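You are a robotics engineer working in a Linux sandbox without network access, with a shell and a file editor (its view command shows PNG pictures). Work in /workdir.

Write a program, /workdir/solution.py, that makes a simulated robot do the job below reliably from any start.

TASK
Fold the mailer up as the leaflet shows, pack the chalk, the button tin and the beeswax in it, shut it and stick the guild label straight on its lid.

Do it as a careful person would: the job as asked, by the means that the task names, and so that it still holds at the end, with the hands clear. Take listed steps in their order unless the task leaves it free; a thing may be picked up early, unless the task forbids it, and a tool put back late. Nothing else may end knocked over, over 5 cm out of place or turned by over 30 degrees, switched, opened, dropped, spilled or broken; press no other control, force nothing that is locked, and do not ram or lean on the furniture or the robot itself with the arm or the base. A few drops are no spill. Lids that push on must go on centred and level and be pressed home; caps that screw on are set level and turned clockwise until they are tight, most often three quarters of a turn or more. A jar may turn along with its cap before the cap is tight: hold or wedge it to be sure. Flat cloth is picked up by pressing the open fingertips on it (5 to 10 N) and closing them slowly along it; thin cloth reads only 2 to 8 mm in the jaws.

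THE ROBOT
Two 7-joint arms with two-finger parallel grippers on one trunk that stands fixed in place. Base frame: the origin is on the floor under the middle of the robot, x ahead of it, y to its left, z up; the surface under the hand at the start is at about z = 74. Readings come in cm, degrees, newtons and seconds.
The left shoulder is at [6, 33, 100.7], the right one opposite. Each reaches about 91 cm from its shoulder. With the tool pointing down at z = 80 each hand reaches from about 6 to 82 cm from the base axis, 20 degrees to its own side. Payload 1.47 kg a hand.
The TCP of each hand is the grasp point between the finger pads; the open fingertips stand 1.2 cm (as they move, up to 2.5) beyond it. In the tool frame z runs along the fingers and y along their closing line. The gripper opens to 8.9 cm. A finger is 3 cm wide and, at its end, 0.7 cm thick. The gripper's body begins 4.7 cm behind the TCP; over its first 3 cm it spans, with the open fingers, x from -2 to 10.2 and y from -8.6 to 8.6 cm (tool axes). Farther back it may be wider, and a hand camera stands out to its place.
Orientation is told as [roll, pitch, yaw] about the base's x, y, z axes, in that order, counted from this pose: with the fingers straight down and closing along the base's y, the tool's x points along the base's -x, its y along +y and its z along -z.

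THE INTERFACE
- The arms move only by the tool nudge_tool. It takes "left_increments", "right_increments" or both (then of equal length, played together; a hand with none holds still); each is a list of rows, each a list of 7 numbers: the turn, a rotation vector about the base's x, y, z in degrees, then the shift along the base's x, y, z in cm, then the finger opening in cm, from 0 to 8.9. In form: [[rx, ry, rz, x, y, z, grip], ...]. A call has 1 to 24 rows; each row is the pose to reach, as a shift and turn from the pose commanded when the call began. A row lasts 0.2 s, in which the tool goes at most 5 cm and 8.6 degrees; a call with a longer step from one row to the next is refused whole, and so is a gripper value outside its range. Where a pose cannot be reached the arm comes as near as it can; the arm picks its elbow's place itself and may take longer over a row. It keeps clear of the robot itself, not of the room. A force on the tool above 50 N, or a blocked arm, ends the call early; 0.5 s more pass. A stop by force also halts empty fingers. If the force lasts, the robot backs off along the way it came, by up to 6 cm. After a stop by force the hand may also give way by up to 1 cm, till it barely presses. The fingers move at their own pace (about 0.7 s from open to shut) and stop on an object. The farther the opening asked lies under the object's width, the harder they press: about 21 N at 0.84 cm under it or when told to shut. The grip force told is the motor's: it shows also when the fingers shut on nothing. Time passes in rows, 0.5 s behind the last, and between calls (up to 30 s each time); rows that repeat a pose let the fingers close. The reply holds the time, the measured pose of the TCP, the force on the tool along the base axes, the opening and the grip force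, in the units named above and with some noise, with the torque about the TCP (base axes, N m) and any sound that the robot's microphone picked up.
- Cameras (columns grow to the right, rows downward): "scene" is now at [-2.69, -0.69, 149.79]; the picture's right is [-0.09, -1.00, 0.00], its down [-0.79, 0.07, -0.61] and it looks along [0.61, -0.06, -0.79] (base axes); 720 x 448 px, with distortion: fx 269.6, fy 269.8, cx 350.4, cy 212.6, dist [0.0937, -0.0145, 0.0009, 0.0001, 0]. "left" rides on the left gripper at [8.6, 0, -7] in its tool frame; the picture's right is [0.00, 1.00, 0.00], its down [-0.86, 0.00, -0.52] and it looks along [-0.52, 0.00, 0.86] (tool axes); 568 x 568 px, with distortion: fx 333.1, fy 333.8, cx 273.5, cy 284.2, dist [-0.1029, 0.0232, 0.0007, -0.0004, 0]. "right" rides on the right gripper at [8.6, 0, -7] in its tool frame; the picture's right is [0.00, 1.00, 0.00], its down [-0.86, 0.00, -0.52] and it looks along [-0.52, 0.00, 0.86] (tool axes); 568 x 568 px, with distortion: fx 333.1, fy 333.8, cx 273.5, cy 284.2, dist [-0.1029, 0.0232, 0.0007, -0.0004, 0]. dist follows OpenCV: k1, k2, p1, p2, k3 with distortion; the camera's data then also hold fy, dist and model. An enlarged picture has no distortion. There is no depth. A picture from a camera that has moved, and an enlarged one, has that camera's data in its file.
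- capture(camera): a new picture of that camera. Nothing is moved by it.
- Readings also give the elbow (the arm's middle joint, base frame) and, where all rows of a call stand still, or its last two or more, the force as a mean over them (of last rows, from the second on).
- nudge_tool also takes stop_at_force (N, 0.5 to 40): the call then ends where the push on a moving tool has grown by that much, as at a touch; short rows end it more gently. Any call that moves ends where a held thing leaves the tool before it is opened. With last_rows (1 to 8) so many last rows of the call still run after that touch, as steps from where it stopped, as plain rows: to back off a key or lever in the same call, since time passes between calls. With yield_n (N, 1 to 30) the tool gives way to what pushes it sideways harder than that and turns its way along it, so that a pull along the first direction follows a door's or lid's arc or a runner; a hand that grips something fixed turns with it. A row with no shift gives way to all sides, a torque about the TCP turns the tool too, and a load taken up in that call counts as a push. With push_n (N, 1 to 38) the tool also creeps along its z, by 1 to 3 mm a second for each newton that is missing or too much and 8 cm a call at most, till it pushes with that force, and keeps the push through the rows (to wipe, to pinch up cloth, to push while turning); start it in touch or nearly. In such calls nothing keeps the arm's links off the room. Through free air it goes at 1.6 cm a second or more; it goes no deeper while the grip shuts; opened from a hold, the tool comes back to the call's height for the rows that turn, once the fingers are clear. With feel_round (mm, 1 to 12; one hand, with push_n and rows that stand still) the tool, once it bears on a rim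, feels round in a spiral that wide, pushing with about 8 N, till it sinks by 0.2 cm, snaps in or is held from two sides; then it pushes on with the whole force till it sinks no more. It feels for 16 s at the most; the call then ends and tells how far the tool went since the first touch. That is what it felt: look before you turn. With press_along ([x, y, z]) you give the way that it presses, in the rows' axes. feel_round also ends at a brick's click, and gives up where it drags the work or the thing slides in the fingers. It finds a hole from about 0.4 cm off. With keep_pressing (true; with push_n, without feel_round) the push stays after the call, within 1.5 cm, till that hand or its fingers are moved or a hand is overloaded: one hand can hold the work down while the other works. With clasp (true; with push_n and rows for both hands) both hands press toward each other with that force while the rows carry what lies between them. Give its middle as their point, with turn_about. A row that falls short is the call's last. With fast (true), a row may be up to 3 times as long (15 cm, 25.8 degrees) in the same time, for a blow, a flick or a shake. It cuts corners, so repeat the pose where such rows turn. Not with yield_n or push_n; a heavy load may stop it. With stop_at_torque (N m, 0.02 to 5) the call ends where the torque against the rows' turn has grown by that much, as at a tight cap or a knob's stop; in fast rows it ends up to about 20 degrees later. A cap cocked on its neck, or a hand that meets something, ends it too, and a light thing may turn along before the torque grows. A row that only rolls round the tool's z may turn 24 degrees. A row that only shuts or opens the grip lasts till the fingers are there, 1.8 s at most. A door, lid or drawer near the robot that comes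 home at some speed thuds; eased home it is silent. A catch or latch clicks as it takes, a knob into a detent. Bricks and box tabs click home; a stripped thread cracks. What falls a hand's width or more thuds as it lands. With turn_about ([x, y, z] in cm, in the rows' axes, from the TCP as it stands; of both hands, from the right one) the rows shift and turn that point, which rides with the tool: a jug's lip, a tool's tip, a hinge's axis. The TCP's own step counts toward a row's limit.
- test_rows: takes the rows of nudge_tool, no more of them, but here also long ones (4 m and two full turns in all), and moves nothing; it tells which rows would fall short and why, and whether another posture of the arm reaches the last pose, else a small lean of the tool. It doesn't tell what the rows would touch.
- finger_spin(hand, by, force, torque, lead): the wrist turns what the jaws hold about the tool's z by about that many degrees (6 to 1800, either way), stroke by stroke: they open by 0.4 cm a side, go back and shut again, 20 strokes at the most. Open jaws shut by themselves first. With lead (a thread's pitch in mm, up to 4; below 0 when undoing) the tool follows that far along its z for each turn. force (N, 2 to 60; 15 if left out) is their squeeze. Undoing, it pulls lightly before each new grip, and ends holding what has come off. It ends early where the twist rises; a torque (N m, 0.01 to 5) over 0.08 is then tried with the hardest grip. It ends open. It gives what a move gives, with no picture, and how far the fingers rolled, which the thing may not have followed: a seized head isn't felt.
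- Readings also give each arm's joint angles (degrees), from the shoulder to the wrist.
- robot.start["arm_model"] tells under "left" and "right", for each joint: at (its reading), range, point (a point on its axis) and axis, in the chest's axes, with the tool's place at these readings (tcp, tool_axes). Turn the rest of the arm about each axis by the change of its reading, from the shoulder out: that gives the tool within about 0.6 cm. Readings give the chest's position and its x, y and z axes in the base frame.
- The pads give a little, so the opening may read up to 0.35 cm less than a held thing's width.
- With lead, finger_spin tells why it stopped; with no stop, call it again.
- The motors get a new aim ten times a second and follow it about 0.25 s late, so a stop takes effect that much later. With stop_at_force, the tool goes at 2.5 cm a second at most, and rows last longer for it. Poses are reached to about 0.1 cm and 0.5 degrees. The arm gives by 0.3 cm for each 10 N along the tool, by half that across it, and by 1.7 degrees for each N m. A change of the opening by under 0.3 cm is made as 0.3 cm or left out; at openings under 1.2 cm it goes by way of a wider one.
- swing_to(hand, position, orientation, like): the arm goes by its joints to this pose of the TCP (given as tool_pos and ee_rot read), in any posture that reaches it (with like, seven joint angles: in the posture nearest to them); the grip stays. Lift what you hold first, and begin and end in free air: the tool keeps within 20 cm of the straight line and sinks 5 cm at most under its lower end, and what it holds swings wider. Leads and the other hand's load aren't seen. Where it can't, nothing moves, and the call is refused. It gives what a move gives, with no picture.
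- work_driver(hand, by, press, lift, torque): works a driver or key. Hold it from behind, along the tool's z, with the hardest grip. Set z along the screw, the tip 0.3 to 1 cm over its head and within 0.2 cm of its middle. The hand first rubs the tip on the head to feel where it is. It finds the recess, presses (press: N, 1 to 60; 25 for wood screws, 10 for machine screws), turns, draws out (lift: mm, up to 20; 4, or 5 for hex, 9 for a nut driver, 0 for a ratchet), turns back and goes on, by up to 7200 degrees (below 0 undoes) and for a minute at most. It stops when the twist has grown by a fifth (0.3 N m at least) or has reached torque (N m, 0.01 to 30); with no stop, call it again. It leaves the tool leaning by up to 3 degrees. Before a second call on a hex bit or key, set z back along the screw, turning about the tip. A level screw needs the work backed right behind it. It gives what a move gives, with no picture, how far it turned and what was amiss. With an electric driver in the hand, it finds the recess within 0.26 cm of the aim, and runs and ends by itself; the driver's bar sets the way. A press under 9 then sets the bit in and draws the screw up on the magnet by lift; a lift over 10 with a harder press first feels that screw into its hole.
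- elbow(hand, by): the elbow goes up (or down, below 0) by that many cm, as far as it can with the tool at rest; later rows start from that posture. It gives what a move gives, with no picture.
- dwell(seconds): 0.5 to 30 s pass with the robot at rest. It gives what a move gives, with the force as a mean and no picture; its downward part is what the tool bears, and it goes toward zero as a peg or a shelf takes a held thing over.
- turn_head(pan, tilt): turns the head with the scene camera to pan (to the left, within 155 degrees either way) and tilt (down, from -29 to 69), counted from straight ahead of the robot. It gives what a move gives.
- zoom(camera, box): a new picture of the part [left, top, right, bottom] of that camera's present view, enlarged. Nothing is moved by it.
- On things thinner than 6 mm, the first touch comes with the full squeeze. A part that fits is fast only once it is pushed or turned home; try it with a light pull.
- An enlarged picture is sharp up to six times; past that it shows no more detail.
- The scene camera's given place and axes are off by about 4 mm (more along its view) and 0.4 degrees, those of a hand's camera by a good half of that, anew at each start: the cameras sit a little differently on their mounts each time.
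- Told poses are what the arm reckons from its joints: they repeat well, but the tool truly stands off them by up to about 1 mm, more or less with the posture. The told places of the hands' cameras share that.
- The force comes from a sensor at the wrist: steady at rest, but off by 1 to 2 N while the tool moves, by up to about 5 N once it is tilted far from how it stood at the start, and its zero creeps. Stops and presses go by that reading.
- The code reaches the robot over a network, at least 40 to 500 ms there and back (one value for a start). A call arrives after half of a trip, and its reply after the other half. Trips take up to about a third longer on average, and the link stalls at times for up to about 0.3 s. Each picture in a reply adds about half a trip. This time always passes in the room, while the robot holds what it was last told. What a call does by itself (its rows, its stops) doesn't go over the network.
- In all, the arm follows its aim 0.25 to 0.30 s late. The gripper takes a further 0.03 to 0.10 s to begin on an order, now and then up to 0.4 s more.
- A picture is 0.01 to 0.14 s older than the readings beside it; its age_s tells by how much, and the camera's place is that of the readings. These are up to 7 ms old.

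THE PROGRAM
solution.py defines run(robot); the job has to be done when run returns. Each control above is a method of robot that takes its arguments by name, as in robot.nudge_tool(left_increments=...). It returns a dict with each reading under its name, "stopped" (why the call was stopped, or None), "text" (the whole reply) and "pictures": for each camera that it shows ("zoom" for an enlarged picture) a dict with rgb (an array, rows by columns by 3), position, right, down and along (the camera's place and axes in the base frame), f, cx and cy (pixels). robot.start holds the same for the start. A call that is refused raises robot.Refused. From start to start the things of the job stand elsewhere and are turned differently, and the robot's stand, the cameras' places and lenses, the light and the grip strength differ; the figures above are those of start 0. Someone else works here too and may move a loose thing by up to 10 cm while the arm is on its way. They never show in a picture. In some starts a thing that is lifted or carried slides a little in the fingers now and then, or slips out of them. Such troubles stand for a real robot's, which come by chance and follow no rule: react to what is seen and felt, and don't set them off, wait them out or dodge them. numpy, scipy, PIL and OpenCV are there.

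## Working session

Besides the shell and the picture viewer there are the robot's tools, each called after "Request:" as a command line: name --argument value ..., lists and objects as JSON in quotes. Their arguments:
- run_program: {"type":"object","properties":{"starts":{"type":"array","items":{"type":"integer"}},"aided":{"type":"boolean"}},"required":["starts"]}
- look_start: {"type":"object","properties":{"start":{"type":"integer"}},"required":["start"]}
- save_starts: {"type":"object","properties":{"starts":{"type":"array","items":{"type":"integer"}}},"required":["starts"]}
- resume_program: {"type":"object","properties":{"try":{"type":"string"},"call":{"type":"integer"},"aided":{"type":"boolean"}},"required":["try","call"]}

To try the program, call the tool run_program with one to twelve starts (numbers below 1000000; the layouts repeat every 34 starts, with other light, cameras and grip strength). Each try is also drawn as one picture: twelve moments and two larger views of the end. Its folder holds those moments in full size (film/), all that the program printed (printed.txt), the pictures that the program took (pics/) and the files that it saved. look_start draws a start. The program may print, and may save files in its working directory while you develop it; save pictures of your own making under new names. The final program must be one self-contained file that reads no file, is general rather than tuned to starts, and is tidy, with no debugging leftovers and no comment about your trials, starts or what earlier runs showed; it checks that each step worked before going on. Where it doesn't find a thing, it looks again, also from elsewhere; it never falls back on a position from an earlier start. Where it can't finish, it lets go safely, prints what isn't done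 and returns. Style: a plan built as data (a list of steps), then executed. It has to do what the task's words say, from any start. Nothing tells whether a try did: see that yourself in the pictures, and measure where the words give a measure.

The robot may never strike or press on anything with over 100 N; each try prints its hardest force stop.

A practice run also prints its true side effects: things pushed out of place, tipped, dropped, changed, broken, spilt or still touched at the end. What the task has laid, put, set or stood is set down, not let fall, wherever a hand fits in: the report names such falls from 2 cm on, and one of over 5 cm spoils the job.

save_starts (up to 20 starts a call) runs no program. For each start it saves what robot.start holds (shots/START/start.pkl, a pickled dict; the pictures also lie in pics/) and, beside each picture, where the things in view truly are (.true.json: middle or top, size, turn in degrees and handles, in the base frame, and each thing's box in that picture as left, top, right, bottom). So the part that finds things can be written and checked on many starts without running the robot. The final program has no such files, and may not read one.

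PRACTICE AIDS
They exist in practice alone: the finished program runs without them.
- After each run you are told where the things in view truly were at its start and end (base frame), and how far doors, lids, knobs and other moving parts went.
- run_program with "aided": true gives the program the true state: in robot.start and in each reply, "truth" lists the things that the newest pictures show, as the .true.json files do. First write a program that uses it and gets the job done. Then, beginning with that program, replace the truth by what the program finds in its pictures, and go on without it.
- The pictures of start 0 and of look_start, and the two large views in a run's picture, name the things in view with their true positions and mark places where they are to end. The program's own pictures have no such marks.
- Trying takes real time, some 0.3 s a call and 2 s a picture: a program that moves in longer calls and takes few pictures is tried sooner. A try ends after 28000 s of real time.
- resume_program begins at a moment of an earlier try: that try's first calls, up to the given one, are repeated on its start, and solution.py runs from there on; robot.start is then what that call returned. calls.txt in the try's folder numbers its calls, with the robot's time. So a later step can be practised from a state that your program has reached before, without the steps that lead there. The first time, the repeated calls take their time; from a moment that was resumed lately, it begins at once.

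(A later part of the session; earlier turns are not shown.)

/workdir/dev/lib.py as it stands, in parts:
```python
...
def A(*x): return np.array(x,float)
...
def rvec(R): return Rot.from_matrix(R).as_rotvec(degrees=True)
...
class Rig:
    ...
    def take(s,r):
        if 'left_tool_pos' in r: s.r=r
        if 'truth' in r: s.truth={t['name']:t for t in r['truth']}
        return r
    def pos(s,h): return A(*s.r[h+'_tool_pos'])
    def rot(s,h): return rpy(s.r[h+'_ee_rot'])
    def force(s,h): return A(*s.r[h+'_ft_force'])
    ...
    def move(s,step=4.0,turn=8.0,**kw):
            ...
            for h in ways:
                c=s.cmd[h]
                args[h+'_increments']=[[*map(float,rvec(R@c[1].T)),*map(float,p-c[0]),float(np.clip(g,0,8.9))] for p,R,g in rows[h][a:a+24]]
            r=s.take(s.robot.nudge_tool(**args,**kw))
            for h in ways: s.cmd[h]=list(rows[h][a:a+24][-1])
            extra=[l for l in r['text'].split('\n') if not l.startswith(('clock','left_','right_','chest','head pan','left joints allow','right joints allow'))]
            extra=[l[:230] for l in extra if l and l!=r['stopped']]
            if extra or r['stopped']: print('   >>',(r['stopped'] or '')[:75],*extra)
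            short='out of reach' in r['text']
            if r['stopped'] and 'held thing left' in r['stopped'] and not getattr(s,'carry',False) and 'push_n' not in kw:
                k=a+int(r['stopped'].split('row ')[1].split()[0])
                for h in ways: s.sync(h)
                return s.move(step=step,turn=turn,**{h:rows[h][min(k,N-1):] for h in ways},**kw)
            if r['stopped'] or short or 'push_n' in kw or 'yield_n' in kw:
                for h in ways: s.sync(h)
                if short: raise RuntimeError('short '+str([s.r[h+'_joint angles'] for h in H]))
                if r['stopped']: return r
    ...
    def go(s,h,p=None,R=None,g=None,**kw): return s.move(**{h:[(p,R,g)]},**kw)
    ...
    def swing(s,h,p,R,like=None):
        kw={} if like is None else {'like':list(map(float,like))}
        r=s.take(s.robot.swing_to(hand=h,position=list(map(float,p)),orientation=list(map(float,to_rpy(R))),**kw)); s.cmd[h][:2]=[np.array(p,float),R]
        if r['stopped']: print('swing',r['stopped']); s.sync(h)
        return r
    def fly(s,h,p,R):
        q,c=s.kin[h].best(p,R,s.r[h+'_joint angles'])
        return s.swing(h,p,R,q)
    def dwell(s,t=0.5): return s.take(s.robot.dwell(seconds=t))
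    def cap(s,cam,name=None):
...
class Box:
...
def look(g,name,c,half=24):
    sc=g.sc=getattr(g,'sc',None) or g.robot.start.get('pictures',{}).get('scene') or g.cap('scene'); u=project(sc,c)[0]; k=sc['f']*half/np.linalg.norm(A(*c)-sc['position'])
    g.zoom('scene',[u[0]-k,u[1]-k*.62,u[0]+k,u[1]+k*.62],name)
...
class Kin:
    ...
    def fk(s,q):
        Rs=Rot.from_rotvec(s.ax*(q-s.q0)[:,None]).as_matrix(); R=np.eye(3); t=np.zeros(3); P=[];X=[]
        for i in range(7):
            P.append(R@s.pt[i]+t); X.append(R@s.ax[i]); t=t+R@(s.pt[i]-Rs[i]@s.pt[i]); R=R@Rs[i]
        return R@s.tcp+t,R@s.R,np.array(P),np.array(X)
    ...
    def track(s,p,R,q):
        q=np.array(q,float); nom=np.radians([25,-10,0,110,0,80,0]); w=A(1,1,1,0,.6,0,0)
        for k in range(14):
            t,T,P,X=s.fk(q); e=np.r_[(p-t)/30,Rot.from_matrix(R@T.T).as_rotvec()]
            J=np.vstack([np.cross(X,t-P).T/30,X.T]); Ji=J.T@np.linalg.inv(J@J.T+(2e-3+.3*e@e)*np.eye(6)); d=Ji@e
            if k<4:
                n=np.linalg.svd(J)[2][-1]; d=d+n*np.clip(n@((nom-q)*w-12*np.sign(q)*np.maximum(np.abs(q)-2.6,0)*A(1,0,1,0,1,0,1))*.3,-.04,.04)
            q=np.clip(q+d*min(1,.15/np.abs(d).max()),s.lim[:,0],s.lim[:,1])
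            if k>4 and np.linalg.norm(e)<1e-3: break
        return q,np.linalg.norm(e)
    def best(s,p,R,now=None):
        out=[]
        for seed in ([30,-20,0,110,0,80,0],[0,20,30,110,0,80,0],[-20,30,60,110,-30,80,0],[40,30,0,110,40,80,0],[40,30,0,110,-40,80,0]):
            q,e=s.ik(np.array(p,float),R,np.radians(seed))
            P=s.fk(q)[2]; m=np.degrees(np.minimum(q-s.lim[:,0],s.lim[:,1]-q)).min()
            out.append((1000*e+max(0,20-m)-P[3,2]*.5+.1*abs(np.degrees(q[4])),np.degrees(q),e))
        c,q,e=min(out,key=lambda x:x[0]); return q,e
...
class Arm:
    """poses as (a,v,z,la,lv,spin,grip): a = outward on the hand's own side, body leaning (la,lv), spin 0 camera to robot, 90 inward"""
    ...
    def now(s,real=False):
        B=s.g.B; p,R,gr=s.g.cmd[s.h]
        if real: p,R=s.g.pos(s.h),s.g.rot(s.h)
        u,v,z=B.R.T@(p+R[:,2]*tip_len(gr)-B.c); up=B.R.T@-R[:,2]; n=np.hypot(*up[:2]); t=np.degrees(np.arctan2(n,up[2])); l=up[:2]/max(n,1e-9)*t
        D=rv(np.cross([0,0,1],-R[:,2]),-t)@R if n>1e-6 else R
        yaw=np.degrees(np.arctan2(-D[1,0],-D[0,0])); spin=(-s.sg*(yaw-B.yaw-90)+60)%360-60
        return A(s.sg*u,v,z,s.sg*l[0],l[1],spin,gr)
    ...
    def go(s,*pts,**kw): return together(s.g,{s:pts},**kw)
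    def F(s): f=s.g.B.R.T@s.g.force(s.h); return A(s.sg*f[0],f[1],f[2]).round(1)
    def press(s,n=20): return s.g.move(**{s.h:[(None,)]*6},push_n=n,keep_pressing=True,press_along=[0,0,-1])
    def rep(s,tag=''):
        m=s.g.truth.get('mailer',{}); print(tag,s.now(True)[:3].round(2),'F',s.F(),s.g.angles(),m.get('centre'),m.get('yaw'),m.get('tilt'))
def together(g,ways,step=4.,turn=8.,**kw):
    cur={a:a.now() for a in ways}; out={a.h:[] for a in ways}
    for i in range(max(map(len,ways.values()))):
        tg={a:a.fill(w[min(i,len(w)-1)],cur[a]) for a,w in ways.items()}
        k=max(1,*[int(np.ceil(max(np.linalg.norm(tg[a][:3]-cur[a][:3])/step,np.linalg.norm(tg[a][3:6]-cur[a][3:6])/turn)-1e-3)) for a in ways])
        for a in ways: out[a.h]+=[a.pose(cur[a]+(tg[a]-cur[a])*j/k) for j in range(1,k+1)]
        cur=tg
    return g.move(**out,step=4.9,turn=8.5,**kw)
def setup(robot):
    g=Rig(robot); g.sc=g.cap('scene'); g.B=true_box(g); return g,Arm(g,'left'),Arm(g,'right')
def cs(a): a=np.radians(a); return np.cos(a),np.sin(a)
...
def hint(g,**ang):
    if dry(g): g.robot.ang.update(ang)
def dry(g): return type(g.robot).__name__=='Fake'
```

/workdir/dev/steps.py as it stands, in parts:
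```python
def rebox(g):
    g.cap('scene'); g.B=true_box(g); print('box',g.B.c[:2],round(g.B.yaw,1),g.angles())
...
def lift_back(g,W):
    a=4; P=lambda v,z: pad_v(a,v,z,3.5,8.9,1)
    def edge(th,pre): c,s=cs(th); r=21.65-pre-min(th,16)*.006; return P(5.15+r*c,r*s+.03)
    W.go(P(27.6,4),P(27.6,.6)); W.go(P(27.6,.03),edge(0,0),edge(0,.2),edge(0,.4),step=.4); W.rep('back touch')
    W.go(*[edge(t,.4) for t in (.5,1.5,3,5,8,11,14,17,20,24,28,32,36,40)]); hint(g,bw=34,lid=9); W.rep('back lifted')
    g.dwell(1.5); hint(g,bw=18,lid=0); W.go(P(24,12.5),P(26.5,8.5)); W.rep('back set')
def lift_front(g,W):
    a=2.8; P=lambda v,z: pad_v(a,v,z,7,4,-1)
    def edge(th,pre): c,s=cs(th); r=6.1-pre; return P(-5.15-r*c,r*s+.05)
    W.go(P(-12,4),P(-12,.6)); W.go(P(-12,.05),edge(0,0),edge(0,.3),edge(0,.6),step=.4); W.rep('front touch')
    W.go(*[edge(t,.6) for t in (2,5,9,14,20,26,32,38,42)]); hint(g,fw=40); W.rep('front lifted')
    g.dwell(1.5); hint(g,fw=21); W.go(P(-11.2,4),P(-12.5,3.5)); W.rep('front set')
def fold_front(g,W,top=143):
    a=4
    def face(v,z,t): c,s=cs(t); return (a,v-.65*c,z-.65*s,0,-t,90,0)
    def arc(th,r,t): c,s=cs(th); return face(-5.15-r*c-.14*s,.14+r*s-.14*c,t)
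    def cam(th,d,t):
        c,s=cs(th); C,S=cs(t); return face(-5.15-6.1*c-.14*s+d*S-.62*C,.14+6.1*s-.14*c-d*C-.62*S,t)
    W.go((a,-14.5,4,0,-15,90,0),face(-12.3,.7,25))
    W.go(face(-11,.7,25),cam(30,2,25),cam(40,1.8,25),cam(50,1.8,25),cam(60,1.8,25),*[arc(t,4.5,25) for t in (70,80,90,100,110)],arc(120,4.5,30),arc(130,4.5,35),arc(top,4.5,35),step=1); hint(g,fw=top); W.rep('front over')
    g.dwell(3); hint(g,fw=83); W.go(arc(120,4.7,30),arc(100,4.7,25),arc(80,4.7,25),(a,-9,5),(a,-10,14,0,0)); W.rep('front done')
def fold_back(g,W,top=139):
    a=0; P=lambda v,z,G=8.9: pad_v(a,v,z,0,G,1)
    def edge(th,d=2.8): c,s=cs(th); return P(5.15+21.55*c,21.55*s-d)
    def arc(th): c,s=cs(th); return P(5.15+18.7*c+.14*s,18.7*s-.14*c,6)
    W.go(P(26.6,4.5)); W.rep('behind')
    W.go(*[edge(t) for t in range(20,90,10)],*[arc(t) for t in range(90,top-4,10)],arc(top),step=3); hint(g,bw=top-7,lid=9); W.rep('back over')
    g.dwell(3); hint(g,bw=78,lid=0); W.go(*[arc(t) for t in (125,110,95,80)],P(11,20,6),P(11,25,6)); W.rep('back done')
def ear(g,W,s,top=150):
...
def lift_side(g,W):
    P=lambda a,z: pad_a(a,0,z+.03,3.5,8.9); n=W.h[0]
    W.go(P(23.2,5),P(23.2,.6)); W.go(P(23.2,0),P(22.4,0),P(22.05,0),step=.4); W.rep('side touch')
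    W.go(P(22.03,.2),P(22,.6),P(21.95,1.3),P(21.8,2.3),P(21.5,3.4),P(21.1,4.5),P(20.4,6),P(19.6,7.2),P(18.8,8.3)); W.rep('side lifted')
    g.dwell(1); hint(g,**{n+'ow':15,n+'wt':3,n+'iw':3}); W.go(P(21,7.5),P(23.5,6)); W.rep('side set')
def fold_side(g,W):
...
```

```bash
cd /workdir; for r in 018 019; do echo == $r; sed -n '/^def run/,$p' runs/${r}*/solution.py | cut -c1-260; dev/pr $r 200 | head -32; done
```

```text
== 018
def run(robot):
    g=Rig(robot); B=Box((52.87,1.6),-90.4); D=down(B.yaw+90); L=down(B.yaw)
    RR=lean(D,B.d(0,-1),35); U=0
    g.move(left=[(tcp(B(-18,7.5,8),D),D,0),(tcp(B(-18,7.5,.5),D),D,0),(tcp(B(-18,7.5,0),D),D,0)],right=[(tcp(B(18,7.5,8),D),D,0),(tcp(B(18,7.5,.5),D),D,0),(tcp(B(18,7.5,0),D),D,0)])
    g.move(left=[(tcp(B(-18,-2.5,0),D),D,0),(tcp(B(-18,-2.,0),D),D,0),(tcp(B(-18,-2.,12),D),D,0)],right=[(tcp(B(18,-2.5,0),D),D,0),(tcp(B(18,-2.,0),D),D,0),(tcp(B(18,-2.,12),D),D,0)],step=1.2)
    B=true_box(g); print(B.c,B.yaw)
    g.move(right=[(tcp(B(7,4,14),RR),RR,4),(tcp(B(0,3.5,1.6),RR),RR,4)])
    g.move(right=[(None,)]*6,push_n=18,keep_pressing=True,press_along=[0,0,-1])
    g.cap('scene'); B=true_box(g); print(B.c,B.yaw)
    if B.c[0]>45: return
    def P(v,z,t):
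        R=lean(L,B.d(0,1),t); return (at(B(U,v,z),R,(0,.65,TIP)),R)
    g.fly('left',tcp(B(-15,-13,18),L),L); g.move(left=[P(-13,4,25)]); print(g.r['left_joint angles'])
    def mv(tag,*w,step=1,pr=1):
        g.move(left=[P(*x) for x in w],step=step,turn=5)
        a=g.truth.get('mailer front wall',{}).get('now')
        if pr: print(tag,(B.R.T@g.force('left')).round(1),a,g.truth['mailer']['centre'],g.truth['mailer']['yaw'])
        return a
    def arc(a,r,t,pre=0.):
        a=np.radians(a); return (-5.15-r*np.cos(a)-.14*np.sin(a)+pre,.14+r*np.sin(a)-.14*np.cos(a),t)
    def cam(a,d,t):
        a=np.radians(a); e=A(-5.15-6.1*np.cos(a)-.14*np.sin(a),.14+6.1*np.sin(a)-.14*np.cos(a)); T=np.radians(t)
        e=e+d*A(np.sin(T),-np.cos(T))-.62*A(np.cos(T),np.sin(T)); return (*e,t)
    mv('under',(-13,-2,25),cam(-8,3.2,25),step=2)
    mv(60,cam(0,3,25),cam(10,2.6,25),cam(20,2.3,25),cam(30,2,25),cam(40,1.8,25),cam(50,1.8,25),cam(60,1.8,25))
    last=60
    for a in (90,105,120,135,150,165):
        w=[arc(b,4.5,25) for b in [*range(70,a,10),a]]
        mv(a,*w); 
        if a in(120,165): look(g,f'b{a}',B(0,-3,3),18)
        mv('   rel',*w[::-1],cam(60,2,25),cam(50,2,25))
    look(g,'c',B(0,-3,3),18)
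[44.2  1.6 74. ] -90.5
[44.3  1.7 74. ] -90.5
[-30.4, -16.3, 91.2, 155.0, -24.4, 13.9, 175.4]
under [ 0.1  0.1 -0.2] -0.0 [44.3, 1.7, 74.1] -90.0
60 [ -1.2 -18.5   3.5] 13.9 [45.2, 1.7, 75.2] -90.0
90 [ 1.  -4.6  0.7] 70.7 [45.2, 1.7, 74.4] -90.0
   rel [ 0.3 -0.2  0. ] 36.7 [45.1, 1.7, 74.2] -90.0
105 [-0.6 -4.   2. ] 92.1 [45.1, 1.7, 74.1] -90.0
   rel [-0.1  0.2  0. ] 46.2 [45.0, 1.7, 74.1] -90.0
120 [-0.6 -3.2  2.5] 108.4 [45.0, 1.7, 74.1] -90.0
   rel [-0.   0.1  0. ] 56.9 [45.0, 1.8, 74.1] -90.0
135 [ 0.2 -2.   3.8] 125.1 [45.0, 1.8, 74.1] -90.0
   rel [ 0.  -0.1  0. ] 64.8 [45.0, 1.8, 74.1] -90.0
150 [-1.4 -5.2 10.5] 138.8 [44.9, 1.8, 74.1] -90.0
   rel [0.2 0.1 0.1] 73.0 [44.9, 1.8, 74.1] -90.0
165 [ -7.4 -13.9  26.8] 147.5 [44.9, 1.8, 74.1] -90.0
   rel [ 0.1  0.1 -0.1] 83.9 [44.9, 1.8, 74.1] -90.0
== 019
def run(robot):
    g=Rig(robot); g.cap('scene'); B=true_box(g); L=down(B.yaw); U=-2.8
    def P(v,z,t):
        R=lean(L,B.d(0,1),t); return (at(B(U,v,z),R,(0,.65,TIP)),R)
    def rep(tag):
        print(tag,g.r['clock'],(B.R.T@g.force('left')).round(1),g.truth.get('mailer front wall',{}).get('now'))
    def mv(tag,*w,step=1,pr=1):
        g.move(left=[P(*x) for x in w],step=step,turn=5); rep(tag)
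    def arc(a,r,t,pre=0.):
        a=np.radians(a); return (-5.15-r*np.cos(a)-.14*np.sin(a)+pre,.14+r*np.sin(a)-.14*np.cos(a),t)
    rep('start')
    for a,ts in ((100,[]),(100,[2]),(100,[2,4]),(100,[2,4,8,16]),(125,[]),(125,[2,4,8,16])):
        w=[arc(b,4.5,25) for b in [*range(50,a,10),a]]
        mv(a,*w)
        for t in ts: g.dwell(t); rep('  dw')
        mv('   rel',*w[::-1],arc(40,4.5,25))
        g.dwell(3); rep('   rel+3')
start 34.5 [ 0.3 -0.2  0. ] 36.5
100 38.0 [ 6.9 -5.3  2.8] 94.7
   rel 40.4 [ 2.5 -2.3  1.2] 48.6
   rel+3 44.4 [ 2.3 -2.7  1.8] 48.6
100 46.6 [ 6.  -5.   0.7] 94.4
  dw 49.6 [ 1.8 -3.2  0.7] 97.8
   rel 52.0 [0.  0.2 0.1] 54.6
   rel+3 55.9 [-0.1  0.1  0. ] 54.6
100 58.1 [ 1.5 -2.7  0.1] 98.4
  dw 61.1 [ 1.3 -2.9  0. ] 98.4
  dw 66.1 [ 1.1 -2.8  0.1] 98.4
   rel 68.5 [-0.  -0.1  0.1] 57.2
   rel+3 72.5 [-0.1  0.   0.1] 57.2
100 74.7 [ 1.  -2.7  0.7] 98.4
  dw 77.6 [ 1.2 -2.8  0.7] 98.5
  dw 82.6 [ 1.  -2.7  0.8] 98.5
  dw 91.6 [ 0.9 -2.8  0.8] 98.5
  dw 108.5 [ 0.8 -2.5  1. ] 98.5
   rel 110.9 [-0.1  0.1 -0.1] 57.3
   rel+3 114.9 [-0.1  0.  -0.1] 57.3
125 117.7 [ 1.1 -3.1  1.9] 122.3
   rel 120.7 [0.  0.2 0.1] 64.4
   rel+3 124.7 [0.  0.2 0.1] 64.4
125 127.5 [ 0.8 -2.9  1.8] 122.2
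  dw 130.5 [ 0.9 -2.7  1.6] 122.3
  dw 135.4 [ 0.9 -2.6  1.6] 122.4
  dw 144.4 [ 0.7 -2.7  1.7] 122.4
  dw 161.3 [ 0.7 -2.5  1.8] 122.5
   rel 164.4 [ 0.2 -0.   0.2] 72.4
   rel+3 168.3 [ 0.1 -0.   0.4] 72.4
```

```bash
cd /workdir; python3 - <<'E'
import re
s=open('dev/lib.py').read()
s=s.replace("""        if 'left_tool_pos' in r: s.r=r
""","""        if 'left_tool_pos' in r:
            s.r=r
            with open('joints.txt','a') as f: f.write(json.dumps([r['clock'],*[[r[h+k] for k in ('_tool_pos','_ee_rot','_joint angles','_elbow','_ft_force','_width')] for h in H]])+'\\n')
""")
open('dev/lib.py','w').write(s)
E
cat > dev/e8.py <<'E'
def run(robot):
    g=Rig(robot); g.B=Box((47,1.6),-90); L,R=Arm(g,'left'),Arm(g,'right')
    def q(tag): print(tag,g.r['clock'],*[str([round(x) for x in g.r[h+'_joint angles']])+str([round(x) for x in g.r[h+'_elbow']]) for h in H])
    def both(tag,*w):
        for p in w:
            try: together(g,{L:[p],R:[p]})
            except RuntimeError as e: print('short')
            q(tag+str(p))
    path=[(14,-3,20,0,0,90,0),(14,-12,14,0,-25),(14,-4,14,0,-35),(22,-8,16,0,0),(24,0),(24,10),(16,20),(14,25),(14,10),(14,0,14,45,0),(20,0,14,0,0,0),(14,-8),(14,10)]
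    both('a',*path)
    for h in H: g.take(robot.elbow(hand=h,by=-6)); q('elbow')
    both('b',*path)
    for h in H:
        t=g.r['clock']; g.fly(h,*g.cmd[h][:2]); q('fly')
E
dev/mk dev/e8.py
```

```text
ok
```

Request:
run_program --starts '[2,36]' --aided true

```text
start 2: the program ran to its end; ended at 73 s after 30 calls; force stops 0; side effects: none; picture: runs/024_start2/film.png
truly, at the start (base frame, cm): mailer middle [52.9, 1.6, 74.1], turned -90.0 degrees; chalk middle [74.9, 25.7, 74.8], turned -118.0 degrees; mailer inside top [53.3, 1.6, 74.3], turned -90.0 degrees; button tin middle [59.6, 41.2, 74.8], turned 105.0 degrees; beeswax middle [65.1, 22.5, 74.8], turned -157.0 degrees; guild label middle [55.4, -39.6, 81.6], turned -74.0 degrees; mailer right inner wall middle [52.7, -17.5, 74.1], turned to -0.0 degrees (shut 90.0, open 0.0); mailer right wall top middle [52.7, -14.2, 74.1], turned to -0.0 degrees (shut 90.0, open 0.0); mailer right outer wall middle [52.8, -10.8, 74.1], turned to -0.0 degrees (shut 90.0, open 0.0); mailer right back ear middle [60.8, -9.7, 74.1], turned to 0.0 degrees (shut 90.0, open 0.0); label feeder middle [60.5, -38.1, 77.7], turned -74.0 degrees; mailer right front ear middle [44.7, -9.6, 74.1], turned to -0.0 degrees (shut 90.0, open 0.0); mailer left inner wall middle [53.0, 20.7, 74.1], turned to -0.0 degrees (shut 90.0, open 0.0); mailer right lid wing middle [69.0, -9.0, 74.1], turned to 0.0 degrees (shut 90.0, open 0.0); mailer left wall top middle [53.0, 17.4, 74.1], turned to -0.0 degrees (shut 90.0, open 0.0); mailer left outer wall middle [53.0, 14.0, 74.1], turned to -0.0 degrees (shut 90.0, open 0.0)
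truly, at the end (base frame, cm): mailer middle [52.9, 1.6, 74.1], turned -90.0 degrees; chalk middle [74.9, 25.7, 74.8], turned -118.0 degrees; mailer inside top [53.3, 1.6, 74.3], turned -90.0 degrees; button tin middle [59.6, 41.2, 74.8], turned 105.0 degrees; beeswax middle [65.1, 22.5, 74.8], turned -157.0 degrees; guild label middle [55.4, -39.6, 81.6], turned -74.0 degrees; mailer right outer wall middle [52.8, -10.8, 74.1], turned to -0.0 degrees (shut 90.0, open 0.0); mailer left outer wall middle [53.0, 14.0, 74.1], turned to -0.0 degrees (shut 90.0, open 0.0); mailer left wall top middle [53.0, 17.4, 74.1], turned to -0.0 degrees (shut 90.0, open 0.0); mailer right wall top middle [52.7, -14.2, 74.1], turned to -0.0 degrees (shut 90.0, open 0.0); mailer right back ear middle [60.8, -9.7, 74.1], turned to 0.0 degrees (shut 90.0, open 0.0); mailer left back ear middle [61.0, 12.8, 74.1], turned to 0.0 degrees (shut 90.0, open 0.0); mailer left inner wall middle [53.0, 20.7, 74.1], turned to -0.0 degrees (shut 90.0, open 0.0); mailer right inner wall middle [52.7, -17.5, 74.1], turned to -0.0 degrees (shut 90.0, open 0.0); mailer right front ear middle [44.7, -9.6, 74.1], turned to -0.0 degrees (shut 90.0, open 0.0); mailer left front ear middle [44.9, 12.9, 74.1], turned to -0.0 degrees (shut 90.0, open 0.0)
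truly, parts that move: mailer right inner wall turns from 90 (shut) to 0 (open) degrees: -0 at the start, -0 to -0 on the way, -0 at the end; mailer right wall top turns from 90 (shut) to 0 (open) degrees: -0 at the start, -0 to -0 on the way, -0 at the end; mailer right outer wall turns from 90 (shut) to 0 (open) degrees: -0 at the start, -0 to -0 on the way, -0 at the end; mailer right back ear turns from 90 (shut) to 0 (open) degrees: 0 at the start, 0 to 0 on the way, 0 at the end; mailer right front ear turns from 90 (shut) to 0 (open) degrees: -0 at the start, -0 to -0 on the way, -0 at the end; mailer left inner wall turns from 90 (shut) to 0 (open) degrees: -0 at the start, -0 to -0 on the way, -0 at the end; mailer right lid wing turns from 90 (shut) to 0 (open) degrees: 0 at the start, 0 to 0 on the way, 0 at the end; mailer left wall top turns from 90 (shut) to 0 (open) degrees: -0 at the start, -0 to -0 on the way, -0 at the end
49, 43, -41, 88, -60][33, -29, 112]
a(14, 10) 21.0 [61, 22, -48, 104, 18, 62, -84][16, 23, 127] [-32, 34, 66, 100, -33, 68, -46][24, -38, 124]
a(14, 0, 14, 45, 0) 24.0 [49, 2, -47, 136, 57, 59, -126][12, 32, 130] [-79, 55, 90, 140, -19, 34, -68][16, -56, 117]
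a(20, 0, 14, 0, 0, 0) 27.8 [52, -4, -36, 132, -4, 52, -162][10, 33, 130] [-67, 44, 98, 126, -47, 70, -125][19, -49, 122]
a(14, -8) 29.4 [60, -16, -31, 142, -11, 52, -144][6, 38, 130] [-68, 43, 108, 136, -44, 67, -113][18, -48, 123]
a(14, 10) 32.1 [51, 20, -36, 106, 13, 58, -170][17, 24, 127] [-36, 46, 76, 100, -47, 73, -128][27, -42, 120]
elbow 35.0 [-42, 44, 77, 104, -46, 72, -131][25, 43, 121] [-36, 46, 76, 100, -47, 73, -128][27, -42, 120]
elbow 36.6 [-42, 44, 77, 104, -46, 72, -131][25, 43, 121] [-38, 63, 90, 99, -63, 86, -120][30, -45, 114]
b(14, -3, 20, 0, 0, 90, 0) 40.9 [-85, 24, 116, 127, -23, 66, -46][12, 42, 128] [-61, 44, 106, 121, -43, 78, -28][20, -47, 123]
b(14, -12, 14, 0, -25) 42.7 [-108, 43, 146, 164, -57, 48, -10][4, 50, 125] [-82, 47, 130, 158, -68, 61, 3][13, -52, 123]
b(14, -4, 14, 0, -35) 44.1 [-113, 27, 141, 158, -75, 33, 0][5, 43, 129] [-81, 38, 120, 153, -84, 52, 7][13, -48, 125]
b(22, -8, 16, 0, 0) 46.9 [-104, 39, 126, 144, -34, 66, -46][6, 50, 126] [-83, 53, 116, 140, -48, 76, -30][13, -54, 120]
b(24, 0) 49.3 [-91, 28, 107, 131, -30, 62, -56][11, 45, 127] [-74, 49, 104, 127, -49, 76, -38][17, -52, 121]
b(24, 10) 50.9 [-54, 29, 72, 109, -30, 65, -60][19, 43, 126] [-55, 50, 87, 106, -51, 78, -44][23, -48, 120]
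b(16, 20) 52.9 [-21, 47, 56, 76, -38, 77, -56][29, 37, 119] [-22, 57, 71, 71, -53, 86, -48][32, -38, 115]
b(14, 25) 54.3 [-6, 58, 50, 50, -41, 86, -60][33, 32, 113] [-4, 65, 64, 42, -54, 93, -57][34, -30, 111]
b(14, 10) 56.1 [-38, 32, 68, 104, -33, 67, -49][23, 40, 124] [-38, 50, 82, 99, -51, 78, -36][27, -43, 119]
b(14, 0, 14, 45, 0) 59.1 [-84, 56, 90, 140, -19, 38, -71][14, 57, 117] [-79, 78, 91, 137, -50, 46, -47][17, -60, 107]
b(20, 0, 14, 0, 0, 0) 62.7 [-73, 46, 100, 128, -48, 70, -128][17, 51, 122] [-62, 64, 102, 125, -62, 85, -116][23, -53, 114]
b(14, -8) 64.3 [-75, 45, 111, 139, -46, 68, -116][16, 50, 123] [-59, 62, 107, 134, -58, 82, -103][23, -52, 116]
b(14, 10) 67.1 [-42, 46, 79, 103, -48, 73, -130][26, 44, 120] [-38, 62, 90, 99, -63, 86, -121][30, -45, 114]
fly 69.7 [-25, 24, 51, 106, -22, 60, -146][21, 36, 126] [-38, 62, 90, 99, -63, 86, -121][30, -45, 114]
fly 72.4 [-25, 24, 50, 106, -22, 60, -146][21, 36, 126] [11, 19, 13, 104, -5, 58, -155][20, -29, 127]

start 36: the program ran to its end; ended at 59 s after 30 calls; force stops 0; side effects: none; picture: runs/024_start36/film.png
truly, at the start (base frame, cm): mailer middle [52.9, 1.6, 74.1], turned -90.0 degrees; chalk middle [74.9, 25.7, 74.8], turned -118.0 degrees; mailer inside top [53.3, 1.6, 74.3], turned -90.0 degrees; button tin middle [59.6, 41.2, 74.8], turned 105.0 degrees; beeswax middle [65.1, 22.5, 74.8], turned -157.0 degrees; guild label middle [55.4, -39.6, 81.6], turned -74.0 degrees; mailer right front ear middle [44.7, -9.6, 74.1], turned to -0.0 degrees (shut 90.0, open 0.0); mailer right outer wall middle [52.8, -10.8, 74.1], turned to -0.0 degrees (shut 90.0, open 0.0); mailer right wall top middle [52.7, -14.2, 74.1], turned to -0.0 degrees (shut 90.0, open 0.0);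 mailer right inner wall middle [52.7, -17.5, 74.1], turned to -0.0 degrees (shut 90.0, open 0.0); mailer front wall middle [44.7, 1.6, 74.1], turned to 0.0 degrees (shut 90.0, open 0.0); mailer right back ear middle [60.8, -9.7, 74.1], turned to 0.0 degrees (shut 90.0, open 0.0); mailer left inner wall middle [53.0, 20.7, 74.1], turned to -0.0 degrees (shut 90.0, open 0.0); mailer left wall top middle [53.0, 17.4, 74.1], turned to -0.0 degrees (shut 90.0, open 0.0); mailer left front ear middle [44.9, 12.9, 74.1], turned to -0.0 degrees (shut 90.0, open 0.0); mailer back wall middle [61.1, 1.5, 74.1], turned to -0.0 degrees (shut 90.0, open 0.0)
truly, at the end (base frame, cm): mailer middle [52.9, 1.6, 74.1], turned -90.0 degrees; chalk middle [74.9, 25.7, 74.8], turned -118.0 degrees; mailer inside top [53.3, 1.6, 74.3], turned -90.0 degrees; button tin middle [59.6, 41.2, 74.8], turned 105.0 degrees; beeswax middle [65.1, 22.5, 74.8], turned -157.0 degrees; guild label middle [55.4, -39.6, 81.6], turned -74.0 degrees; mailer left outer wall middle [53.0, 14.0, 74.1], turned to -0.0 degrees (shut 90.0, open 0.0); mailer left wall top middle [53.0, 17.4, 74.1], turned to -0.0 degrees (shut 90.0, open 0.0); mailer right outer wall middle [52.8, -10.8, 74.1], turned to -0.0 degrees (shut 90.0, open 0.0); mailer right wall top middle [52.7, -14.2, 74.1], turned to -0.0 degrees (shut 90.0, open 0.0); mailer left back ear middle [61.0, 12.8, 74.1], turned to 0.0 degrees (shut 90.0, open 0.0); mailer right back ear middle [60.8, -9.7, 74.1], turned to 0.0 degrees (shut 90.0, open 0.0); mailer left inner wall middle [53.0, 20.7, 74.1], turned to -0.0 degrees (shut 90.0, open 0.0); mailer right inner wall middle [52.7, -17.5, 74.1], turned to -0.0 degrees (shut 90.0, open 0.0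); mailer left front ear middle [44.9, 12.9, 74.1], turned to -0.0 degrees (shut 90.0, open 0.0); mailer right front ear middle [44.7, -9.6, 74.1], turned to -0.0 degrees (shut 90.0, open 0.0)
truly, parts that move: mailer right front ear turns from 90 (shut) to 0 (open) degrees: -0 at the start, -0 to -0 on the way, -0 at the end; mailer right outer wall turns from 90 (shut) to 0 (open) degrees: -0 at the start, -0 to -0 on the way, -0 at the end; mailer right wall top turns from 90 (shut) to 0 (open) degrees: -0 at the start, -0 to -0 on the way, -0 at the end; mailer right inner wall turns from 90 (shut) to 0 (open) degrees: -0 at the start, -0 to -0 on the way, -0 at the end; mailer front wall turns from 90 (shut) to 0 (open) degrees: 0 at the start, 0 to 0 on the way, 0 at the end; mailer right back ear turns from 90 (shut) to 0 (open) degrees: 0 at the start, 0 to 0 on the way, 0 at the end; mailer left inner wall turns from 90 (shut) to 0 (open) degrees: -0 at the start, -0 to -0 on the way, -0 at the end; mailer left wall top turns from 90 (shut) to 0 (open) degrees: -0 at the start, -0 to -0 on the way, -0 at the end
 22, 115] [20, 53, -5, 45, 4, 82, -74][31, -24, 114]
a(14, 10) 15.0 [61, 22, -48, 104, 18, 62, -83][16, 23, 127] [28, 18, -7, 102, 2, 61, -70][19, -27, 127]
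a(14, 0, 14, 45, 0) 17.6 [49, 1, -46, 136, 57, 58, -126][12, 32, 130] [14, 1, -7, 136, 60, 55, -124][12, -32, 130]
a(20, 0, 14, 0, 0, 0) 20.9 [51, -5, -35, 132, -4, 52, -162][10, 33, 130] [19, -2, 1, 130, 0, 52, -160][10, -32, 130]
a(14, -8) 22.1 [60, -16, -31, 142, -11, 52, -144][6, 38, 130] [24, -11, 7, 139, 2, 51, -149][5, -32, 130]
a(14, 10) 24.6 [50, 20, -35, 106, 13, 58, -170][17, 24, 127] [19, 18, 3, 104, -1, 58, -157][19, -28, 127]
elbow 27.1 [-42, 44, 77, 104, -46, 71, -131][25, 43, 121] [19, 18, 3, 104, -1, 58, -157][19, -28, 127]
elbow 29.1 [-42, 44, 77, 104, -46, 72, -131][25, 43, 121] [-36, 43, 74, 101, -44, 71, -129][26, -41, 121]
b(14, -3, 20, 0, 0, 90, 0) 32.9 [-84, 24, 116, 127, -24, 66, -46][12, 42, 128] [-79, 19, 113, 124, -20, 65, -46][12, -40, 129]
b(14, -12, 14, 0, -25) 34.6 [-108, 43, 146, 164, -57, 48, -10][4, 50, 125] [-102, 36, 145, 160, -56, 46, -5][6, -47, 127]
b(14, -4, 14, 0, -35) 35.7 [-112, 27, 141, 158, -75, 33, -1][5, 43, 129] [-106, 23, 140, 154, -73, 34, 3][7, -41, 129]
b(22, -8, 16, 0, 0) 37.5 [-103, 39, 125, 144, -35, 66, -45][6, 50, 125] [-98, 36, 125, 142, -32, 64, -42][8, -48, 126]
b(24, 0) 39.5 [-91, 28, 107, 131, -30, 62, -56][11, 45, 127] [-86, 25, 106, 130, -28, 61, -53][12, -44, 128]
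b(24, 10) 40.9 [-54, 29, 73, 109, -31, 65, -60][19, 43, 126] [-49, 29, 70, 108, -30, 65, -57][20, -42, 126]
b(16, 20) 42.5 [-21, 47, 56, 75, -39, 78, -56][29, 37, 119] [-16, 48, 55, 72, -38, 78, -54][30, -36, 118]
b(14, 25) 43.7 [-6, 58, 51, 49, -41, 86, -61][33, 32, 113] [0, 60, 49, 43, -40, 88, -60][33, -29, 112]
b(14, 10) 45.9 [-38, 33, 68, 103, -33, 67, -49][23, 40, 124] [-31, 34, 65, 100, -33, 68, -46][24, -38, 124]
b(14, 0, 14, 45, 0) 47.8 [-84, 57, 90, 140, -20, 38, -71][14, 57, 117] [-79, 55, 90, 140, -19, 34, -68][16, -56, 117]
b(20, 0, 14, 0, 0, 0) 51.8 [-72, 46, 100, 128, -49, 71, -128][17, 51, 122] [-67, 44, 98, 127, -48, 69, -124][19, -49, 122]
b(14, -8) 53.1 [-74, 46, 111, 139, -46, 69, -116][16, 51, 122] [-68, 43, 108, 136, -45, 67, -113][18, -48, 123]
b(14, 10) 54.9 [-42, 46, 78, 103, -47, 73, -130][26, 44, 120] [-36, 46, 76, 101, -47, 72, -128][27, -42, 120]
fly 56.4 [-25, 24, 50, 106, -22, 60, -146][21, 36, 126] [-36, 46, 76, 101, -47, 73, -128][27, -42, 120]
fly 58.7 [-26, 24, 50, 106, -22, 60, -146][21, 36, 126] [10, 19, 13, 104, -5, 58, -154][20, -29, 127]
```

```bash
cd /workdir; dev/pr 024 200; ls -la --time-style=full-iso runs/024* runs/025* | grep -E 'printed|solution|film.png'
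```

```text
a(14, -3, 20, 0, 0, 90, 0) 3.1 [63, -12, -37, 128, -8, 62, -59][8, 36, 130] [27, -7, 2, 125, 0, 62, -62][8, -32, 130]
a(14, -12, 14, 0, -25) 4.6 [52, -37, -15, 166, -43, 37, -20][-1, 45, 127] [26, -32, 18, 164, -15, 30, -34][-5, -37, 128]
a(14, -4, 14, 0, -35) 5.8 [39, -22, -13, 159, -64, 22, -8][2, 38, 130] [2, -22, 31, 159, -38, 13, -21][-1, -31, 130]
a(22, -8, 16, 0, 0) 7.5 [56, -28, -38, 145, -20, 59, -58][3, 43, 128] [25, -20, -4, 144, -2, 56, -68][2, -35, 130]
a(24, 0) 8.9 [60, -11, -48, 132, -10, 56, -72][8, 37, 130] [23, -6, -8, 131, -1, 55, -75][8, -33, 130]
a(24, 10) 10.1 [56, 17, -53, 110, 16, 60, -93][16, 26, 128] [20, 12, -9, 109, 2, 59, -80][17, -30, 128]
a(16, 20) 11.6 [42, 40, -41, 76, 26, 73, -90][25, 21, 120] [21, 36, -6, 74, 4, 70, -75][26, -26, 121]
a(14, 25) 12.8 [31, 54, -36, 51, 29, 83, -86][30, 22, 115] [20, 53, -5, 45, 4, 82, -74][31, -24, 114]
a(14, 10) 15.0 [61, 22, -48, 104, 18, 62, -83][16, 23, 127] [28, 18, -7, 102, 2, 61, -70][19, -27, 127]
a(14, 0, 14, 45, 0) 17.6 [49, 1, -46, 136, 57, 58, -126][12, 32, 130] [14, 1, -7, 136, 60, 55, -124][12, -32, 130]
a(20, 0, 14, 0, 0, 0) 20.9 [51, -5, -35, 132, -4, 52, -162][10, 33, 130] [19, -2, 1, 130, 0, 52, -160][10, -32, 130]
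a(14, -8) 22.1 [60, -16, -31, 142, -11, 52, -144][6, 38, 130] [24, -11, 7, 139, 2, 51, -149][5, -32, 130]
a(14, 10) 24.6 [50, 20, -35, 106, 13, 58, -170][17, 24, 127] [19, 18, 3, 104, -1, 58, -157][19, -28, 127]
elbow 27.1 [-42, 44, 77, 104, -46, 71, -131][25, 43, 121] [19, 18, 3, 104, -1, 58, -157][19, -28, 127]
elbow 29.1 [-42, 44, 77, 104, -46, 72, -131][25, 43, 121] [-36, 43, 74, 101, -44, 71, -129][26, -41, 121]
b(14, -3, 20, 0, 0, 90, 0) 32.9 [-84, 24, 116, 127, -24, 66, -46][12, 42, 128] [-79, 19, 113, 124, -20, 65, -46][12, -40, 129]
b(14, -12, 14, 0, -25) 34.6 [-108, 43, 146, 164, -57, 48, -10][4, 50, 125] [-102, 36, 145, 160, -56, 46, -5][6, -47, 127]
b(14, -4, 14, 0, -35) 35.7 [-112, 27, 141, 158, -75, 33, -1][5, 43, 129] [-106, 23, 140, 154, -73, 34, 3][7, -41, 129]
b(22, -8, 16, 0, 0) 37.5 [-103, 39, 125, 144, -35, 66, -45][6, 50, 125] [-98, 36, 125, 142, -32, 64, -42][8, -48, 126]
b(24, 0) 39.5 [-91, 28, 107, 131, -30, 62, -56][11, 45, 127] [-86, 25, 106, 130, -28, 61, -53][12, -44, 128]
b(24, 10) 40.9 [-54, 29, 73, 109, -31, 65, -60][19, 43, 126] [-49, 29, 70, 108, -30, 65, -57][20, -42, 126]
b(16, 20) 42.5 [-21, 47, 56, 75, -39, 78, -56][29, 37, 119] [-16, 48, 55, 72, -38, 78, -54][30, -36, 118]
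b(14, 25) 43.7 [-6, 58, 51, 49, -41, 86, -61][33, 32, 113] [0, 60, 49, 43, -40, 88, -60][33, -29, 112]
b(14, 10) 45.9 [-38, 33, 68, 103, -33, 67, -49][23, 40, 124] [-31, 34, 65, 100, -33, 68, -46][24, -38, 124]
b(14, 0, 14, 45, 0) 47.8 [-84, 57, 90, 140, -20, 38, -71][14, 57, 117] [-79, 55, 90, 140, -19, 34, -68][16, -56, 117]
b(20, 0, 14, 0, 0, 0) 51.8 [-72, 46, 100, 128, -49, 71, -128][17, 51, 122] [-67, 44, 98, 127, -48, 69, -124][19, -49, 122]
b(14, -8) 53.1 [-74, 46, 111, 139, -46, 69, -116][16, 51, 122] [-68, 43, 108, 136, -45, 67, -113][18, -48, 123]
b(14, 10) 54.9 [-42, 46, 78, 103, -47, 73, -130][26, 44, 120] [-36, 46, 76, 101, -47, 72, -128][27, -42, 120]
fly 56.4 [-25, 24, 50, 106, -22, 60, -146][21, 36, 126] [-36, 46, 76, 101, -47, 73, -128][27, -42, 120]
fly 58.7 [-26, 24, 50, 106, -22, 60, -146][21, 36, 126] [10, 19, 13, 104, -5, 58, -154][20, -29, 127]
-rw-r--r--  1 agent agent 1409618 1970-01-01 00:00:00.000000000 +0000 film.png
-rw-r--r--  1 agent agent    3367 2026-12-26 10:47:31.298488335 +0000 printed.txt
-rw-r--r--  1 agent agent   14283 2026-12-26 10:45:55.199142110 +0000 solution.py
-rw-r--r--  1 agent agent 1381085 1970-01-01 00:00:00.000000000 +0000 film.png
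-rw-r--r--  1 agent agent    3329 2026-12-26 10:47:16.148507228 +0000 printed.txt
-rw-r--r--  1 agent agent   14283 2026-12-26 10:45:55.864613837 +0000 solution.pyls: cannot access 'runs/025*': No such file or directory
```

```bash
cd /workdir
python3 - <<'E'
s=open('dev/lib.py').read()
s=s.replace("""    def best(s,p,R,now=None):""","""    def upright(s,p,R):
        q=np.radians([25,0,0,110,0,70,-90.]); free=[0,1,3,4,5,6]
        for k in range(80):
            t,T,P,X=s.fk(q); e=np.r_[(p-t)/30,Rot.from_matrix(R@T.T).as_rotvec()]
            if np.linalg.norm(e)<1e-3: break
            J=np.vstack([np.cross(X,t-P).T/30,X.T])[:,free]; d=J.T@np.linalg.solve(J@J.T+(1e-3+.05*e@e)*np.eye(6),e)
            q[free]+=d*min(1,.3/np.abs(d).max()); q[6]=(q[6]+np.pi)%(2*np.pi)-np.pi; q[:6]=np.clip(q[:6],s.lim[:6,0],s.lim[:6,1])
        return np.degrees(q),np.linalg.norm(e)
    def best(s,p,R,now=None):""")
s=s.replace("""    def dwell(s,t=0.5)""","""    def tidy(s,h,tol=30):
        q,e=s.kin[h].upright(*s.cmd[h][:2]); now=A(*s.r[h+'_joint angles'])
        if e<5e-3 and np.abs(q-now)[:3].max()>tol: print('   tidy',h,now.round(),q.round()); s.swing(h,*s.cmd[h][:2],q)
    def dwell(s,t=0.5)""")
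s=s.replace("""    def F(s): f=""","""    def tidy(s): s.g.tidy(s.h)
    def F(s): f=""")
s=s.replace("""            if k<4:
                n=np.linalg.svd(J)[2][-1]; d=d+n*np.clip(n@((nom-q)*w-12*np.sign(q)*np.maximum(np.abs(q)-2.6,0)*A(1,0,1,0,1,0,1))*.3,-.04,.04)
""","")
s+='''
def variant(n):
    import os,re
    m=re.search(r'start(\\d+)',os.getcwd()); return (int(m.group(1))//34)%n if m else 0
'''
open('dev/lib.py','w').write(s)
s=open('dev/steps.py').read()
a=s.index('def lift_front'); b=s.index('def fold_back')
s=s[:a]+'''def fold_front(g,W,top=143):
    a=4
    def face(v,z,t): c,s=cs(t); return (a,v-.65*c,z-.65*s,0,-t,90,0)
    def arc(th,r,t): c,s=cs(th); return face(-5.15-r*c-.14*s,.14+r*s-.14*c,t)
    def cam(th,d,t,pre=0):
        c,s=cs(th); C,S=cs(t); r=6.1-pre; return face(-5.15-r*c-.14*s+d*S-.62*C,.14+r*s-.14*c-d*C-.62*S,t)
    W.go((a,-14.5,4,0,-28,90,0),cam(0,3.2,28,-1.2))
    W.go(cam(0,3.2,28,0),cam(0,3.1,28,.3),cam(4,2.9,28,.3),cam(10,2.7,28,.3),cam(20,2.4,28,.3),cam(30,2.1,28,.2),step=.6); hint(g,fw=30); W.rep('front 30')
    W.go(cam(40,1.8,27),cam(50,1.8,26),cam(60,1.8,25),*[arc(t,4.5,25) for t in (70,80,90,100,110)],arc(120,4.5,30),arc(130,4.5,35),arc(top,4.5,35),step=1); hint(g,fw=top); W.rep('front over')
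    g.dwell(3); hint(g,fw=83); W.go(arc(120,4.7,30),arc(100,4.7,25),arc(80,4.7,25),(a,-9,5),(a,-10,14,0,0)); W.rep('front done')
'''+s[b:]
open('dev/steps.py','w').write(s)
E
cat > dev/e9.py <<'E'
def run(robot):
    import os; print(os.getcwd())
    g,L,R=setup(robot); print(g.B.c,g.B.yaw); L.tidy(); R.tidy()
    if not dry(g):
        g.B=Box((52.87,1.6),-90.4)
        w=[(18,7.5,8,0,0,0,0),(18,7.5,.5),(18,7.5,0)]; together(g,{L:w,R:w})
        w=[(18,-.3,0),(18,.2,0),(18,.2,12)]; together(g,{L:w,R:w},step=1.2); rebox(g)
    together(g,{R:[(7,2,8,0,35,0,4),(-3,2.2,1)],L:[(12,-13,10,0,-7,90,0),(8,-13,8)]})
    R.press(26); fold_front(g,L); L.go((22,-8,14)); rebox(g); L.tidy()
    together(g,{R:[(-3,2.2,3),(-3,0,4,0,0),(-3,-1.5,3,0,-15),(-3,-1.5,1)],L:[(24,-2,14),(24,10,14),(16,22,12,0,0,90,8.9),(8,24,8)]})
    R.press(20); lift_back(g,L)
    R.go((-3,-1.5,3),(4,-1,10,0,-10),(14,0,10,45,0,90,5),(14,0,1.3))
    R.press(22); fold_back(g,L); L.go((18,11,25)); rebox(g); look(g,'a',g.B(0,0,4),22); L.tidy()
    together(g,{R:[(14,0,3),(14,-1,9),(7,-1,10,20,-10,0,0),(5,-1,1)],L:[(22,0,18,30,0,90,0)]})
    R.press(25); ear(g,L,-1); ear(g,L,1); rebox(g); look(g,'b',g.B(0,0,4),22)
    lift_side(g,L); fold_side(g,L); L.go((20,0,14)); rebox(g); look(g,'c',g.B(0,0,4),22)
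E
dev/mk dev/steps.py dev/e9.py; dev/dry 46.4 1.6 -90
```

```text
ok
/tmp/dryTraceback (most recent call last):
  File "/workdir/dev/dry", line 49, in <module>
    f=Fake(a[:2],a[2]); solution.Arm.rep=lambda s,tag='':print(tag) if tag!='' else None; solution.run(f); print('time',round(f.t),'calls',f.n)
                                                                                          ~~~~~~~~~~~~^^^
  File "/workdir/solution.py", line 279, in run
    g,L,R=setup(robot); print(g.B.c,g.B.yaw); L.tidy(); R.tidy()
          ~~~~~^^^^^^^
  File "/workdir/solution.py", line 203, in setup
    g=Rig(robot); g.sc=g.cap('scene'); g.B=true_box(g); return g,Arm(g,'left'),Arm(g,'right')
  File "/workdir/solution.py", line 20, in __init__
    s.take(robot.start); s.kin={h:Kin(robot.start.get('arm_model',ARM_MODEL)[h],A(*robot.start['chest position'])) for h in H}
    ~~~~~~^^^^^^^^^^^^^
  File "/workdir/solution.py", line 27, in take
    with open('joints.txt','a') as f: f.write(json.dumps([r['clock'],*[[r[h+k] for k in ('_tool_pos','_ee_rot','_joint angles','_elbow','_ft_force','_width')] for h in H]])+'\n')
                                                                        ~^^^^^
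KeyError: 'left_elbow'
```

```bash
cd /workdir; sed -i "s/\[\[r\[h+k\] for k in/[[r.get(h+k) for k in/" dev/lib.py; dev/mk dev/steps.py dev/e9.py; dev/dry 46.4 1.6 -90
```

```text
ok
/tmp/dry
[46.4  1.6 74. ] -90.0
   tidy left [  75.  -27.  -63.  121.  -25.   74. -158.] [   1.  -10.    0.  122.    0.   68. -179.]
   tidy right [ -54.   41.   89.  101.  -41.   80. -137.] [  14.    8.    0.  104.    0.   67. -166.]
    #6 t=16 ltable(-0.6, 'link')
    #7 t=19 ltable(-0.6, 'link') lcard(0.6, 'link', 'fw')
front 30
front over
    #10 t=29 lcard(0.8, 'link', 'fw')
front done
box [46.4  1.6] -90.0 
   tidy left [-14. -24.  29. 149.  14.  54. -85.] [ 16. -21.   0. 149.  -0.  52. -74.]
back touch
back lifted
back set
behind
back over
back done
box [46.4  1.6] -90.0 
    #30 t=77 rJOINT(7, 0) rREACH(2.6,)
    #31 t=79 rJOINT(7, 0)
    #33 t=85 lcard(0.6, 'link', 'fw')
ear over
    #35 t=90 lcard(0.2, 'link', 'lfe')
ear done
    #37 t=95 lcard(-0.1, 'link', 'llw')
ear over
    #39 t=101 lcard(0.4, 'link', 'lbe')
ear done
box [46.4  1.6] -90.0 
    #42 t=105 lJOINT(7, 0)
    #43 t=107 lJOINT(7, 2) lcard(0.7, 'link', 'lbe')
side touch
    #44 t=110 lJOINT(7, 4) lcard(0.9, 'link', 'lbe')
side lifted
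side set
    #47 t=114 lJOINT(7, 0)
    #48 t=117 lJOINT(7, 3) lcard(0.3, 'link', 'liw')
outer up
    #49 t=120 lcard(-0.6, 'link', 'liw')
inner level
opened
    #51 t=125 lcard(-0.1, 'link', 'liw')
down
    #52 t=126 lcard(0.4, 'link', 'lwt')
pinched
0.0
    #53 t=128 lcard(0.3, 'link', 'lwt')
seated
free
box [46.4  1.6] -90.0 
time 132 calls 57
```

```bash
cd /workdir; python3 - <<'E'
s=open('dev/lib.py').read()
s=s.replace("short='out of reach' in r['text']","short='out of reach' in r['text'] and not r['stopped'] and any(np.linalg.norm(s.pos(h)-s.cmd[h][0])>1 or np.linalg.norm(rvec(s.rot(h)@s.cmd[h][1].T))>6 for h in ways)")
open('dev/lib.py','w').write(s)
s=open('dev/e9.py').read()
s=s.replace("L.tidy(); R.tidy()\n    if not","\n    if not").replace("w=[(18,7.5,8,0,0,0,0),(18,7.5,.5),(18,7.5,0)]; together(g,{L:w,R:w})","w=[(18,7.5,14,0,0,0,0)]; together(g,{L:w,R:w}); L.tidy(); R.tidy(); w=[(18,7.5,.5),(18,7.5,0)]; together(g,{L:w,R:w})")
s=s.replace("together(g,{R:[(14,0,3),(14,-1,9),(7,-1,10,20,-10,0,0),(5,-1,1)],L:[(22,0,18,30,0,90,0)]})","together(g,{R:[(14,0,3),(14,-1,9),(14,-1,14,0,0,60,0)],L:[(22,0,18,30,0,90,0)]}); R.tidy(); R.go((7,-1,10,20,-10,0,0),(5,-1,1))")
s=s.replace("lift_side(g,L);","L.go((22,0,12,0,0,45,5)); L.tidy(); lift_side(g,L);")
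open('dev/e9.py','w').write(s)
E
dev/mk dev/steps.py dev/e9.py; dev/dry 46.4 1.6 -90 | grep '#\|tidy'
```

```text
ok
    #4 t=8 ltable(-0.6, 'link')
    #5 t=11 ltable(-0.6, 'link') lcard(0.6, 'link', 'fw')
    #8 t=21 lcard(0.8, 'link', 'fw')
   tidy left [ 48.  13. -38.  97.   8.  73. -81.] [ 15.  11.   0.  97.  -0.  73. -75.]
   tidy right [-60.  24.  93. 127. -29.  58. -71.] [ 28.  -0.   0. 128.  -0.  52. -92.]
    #30 t=75 rJOINT(7, 0) rREACH(1.9,)
    #31 t=77 rJOINT(7, 0)
    #33 t=82 lcard(0.6, 'link', 'fw')
    #35 t=88 lcard(0.2, 'link', 'lfe')
    #37 t=92 lcard(-0.1, 'link', 'llw')
    #39 t=98 lcard(0.4, 'link', 'lbe')
    #44 t=106 lcard(0.7, 'link', 'lbe')
    #45 t=108 lcard(0.9, 'link', 'lbe')
    #48 t=112 lJOINT(7, 3)
    #49 t=116 lcard(0.3, 'link', 'liw')
    #50 t=119 lcard(-0.6, 'link', 'liw')
    #52 t=123 lcard(-0.1, 'link', 'liw')
    #53 t=125 lcard(0.4, 'link', 'lwt')
    #54 t=126 lcard(0.3, 'link', 'lwt')
```

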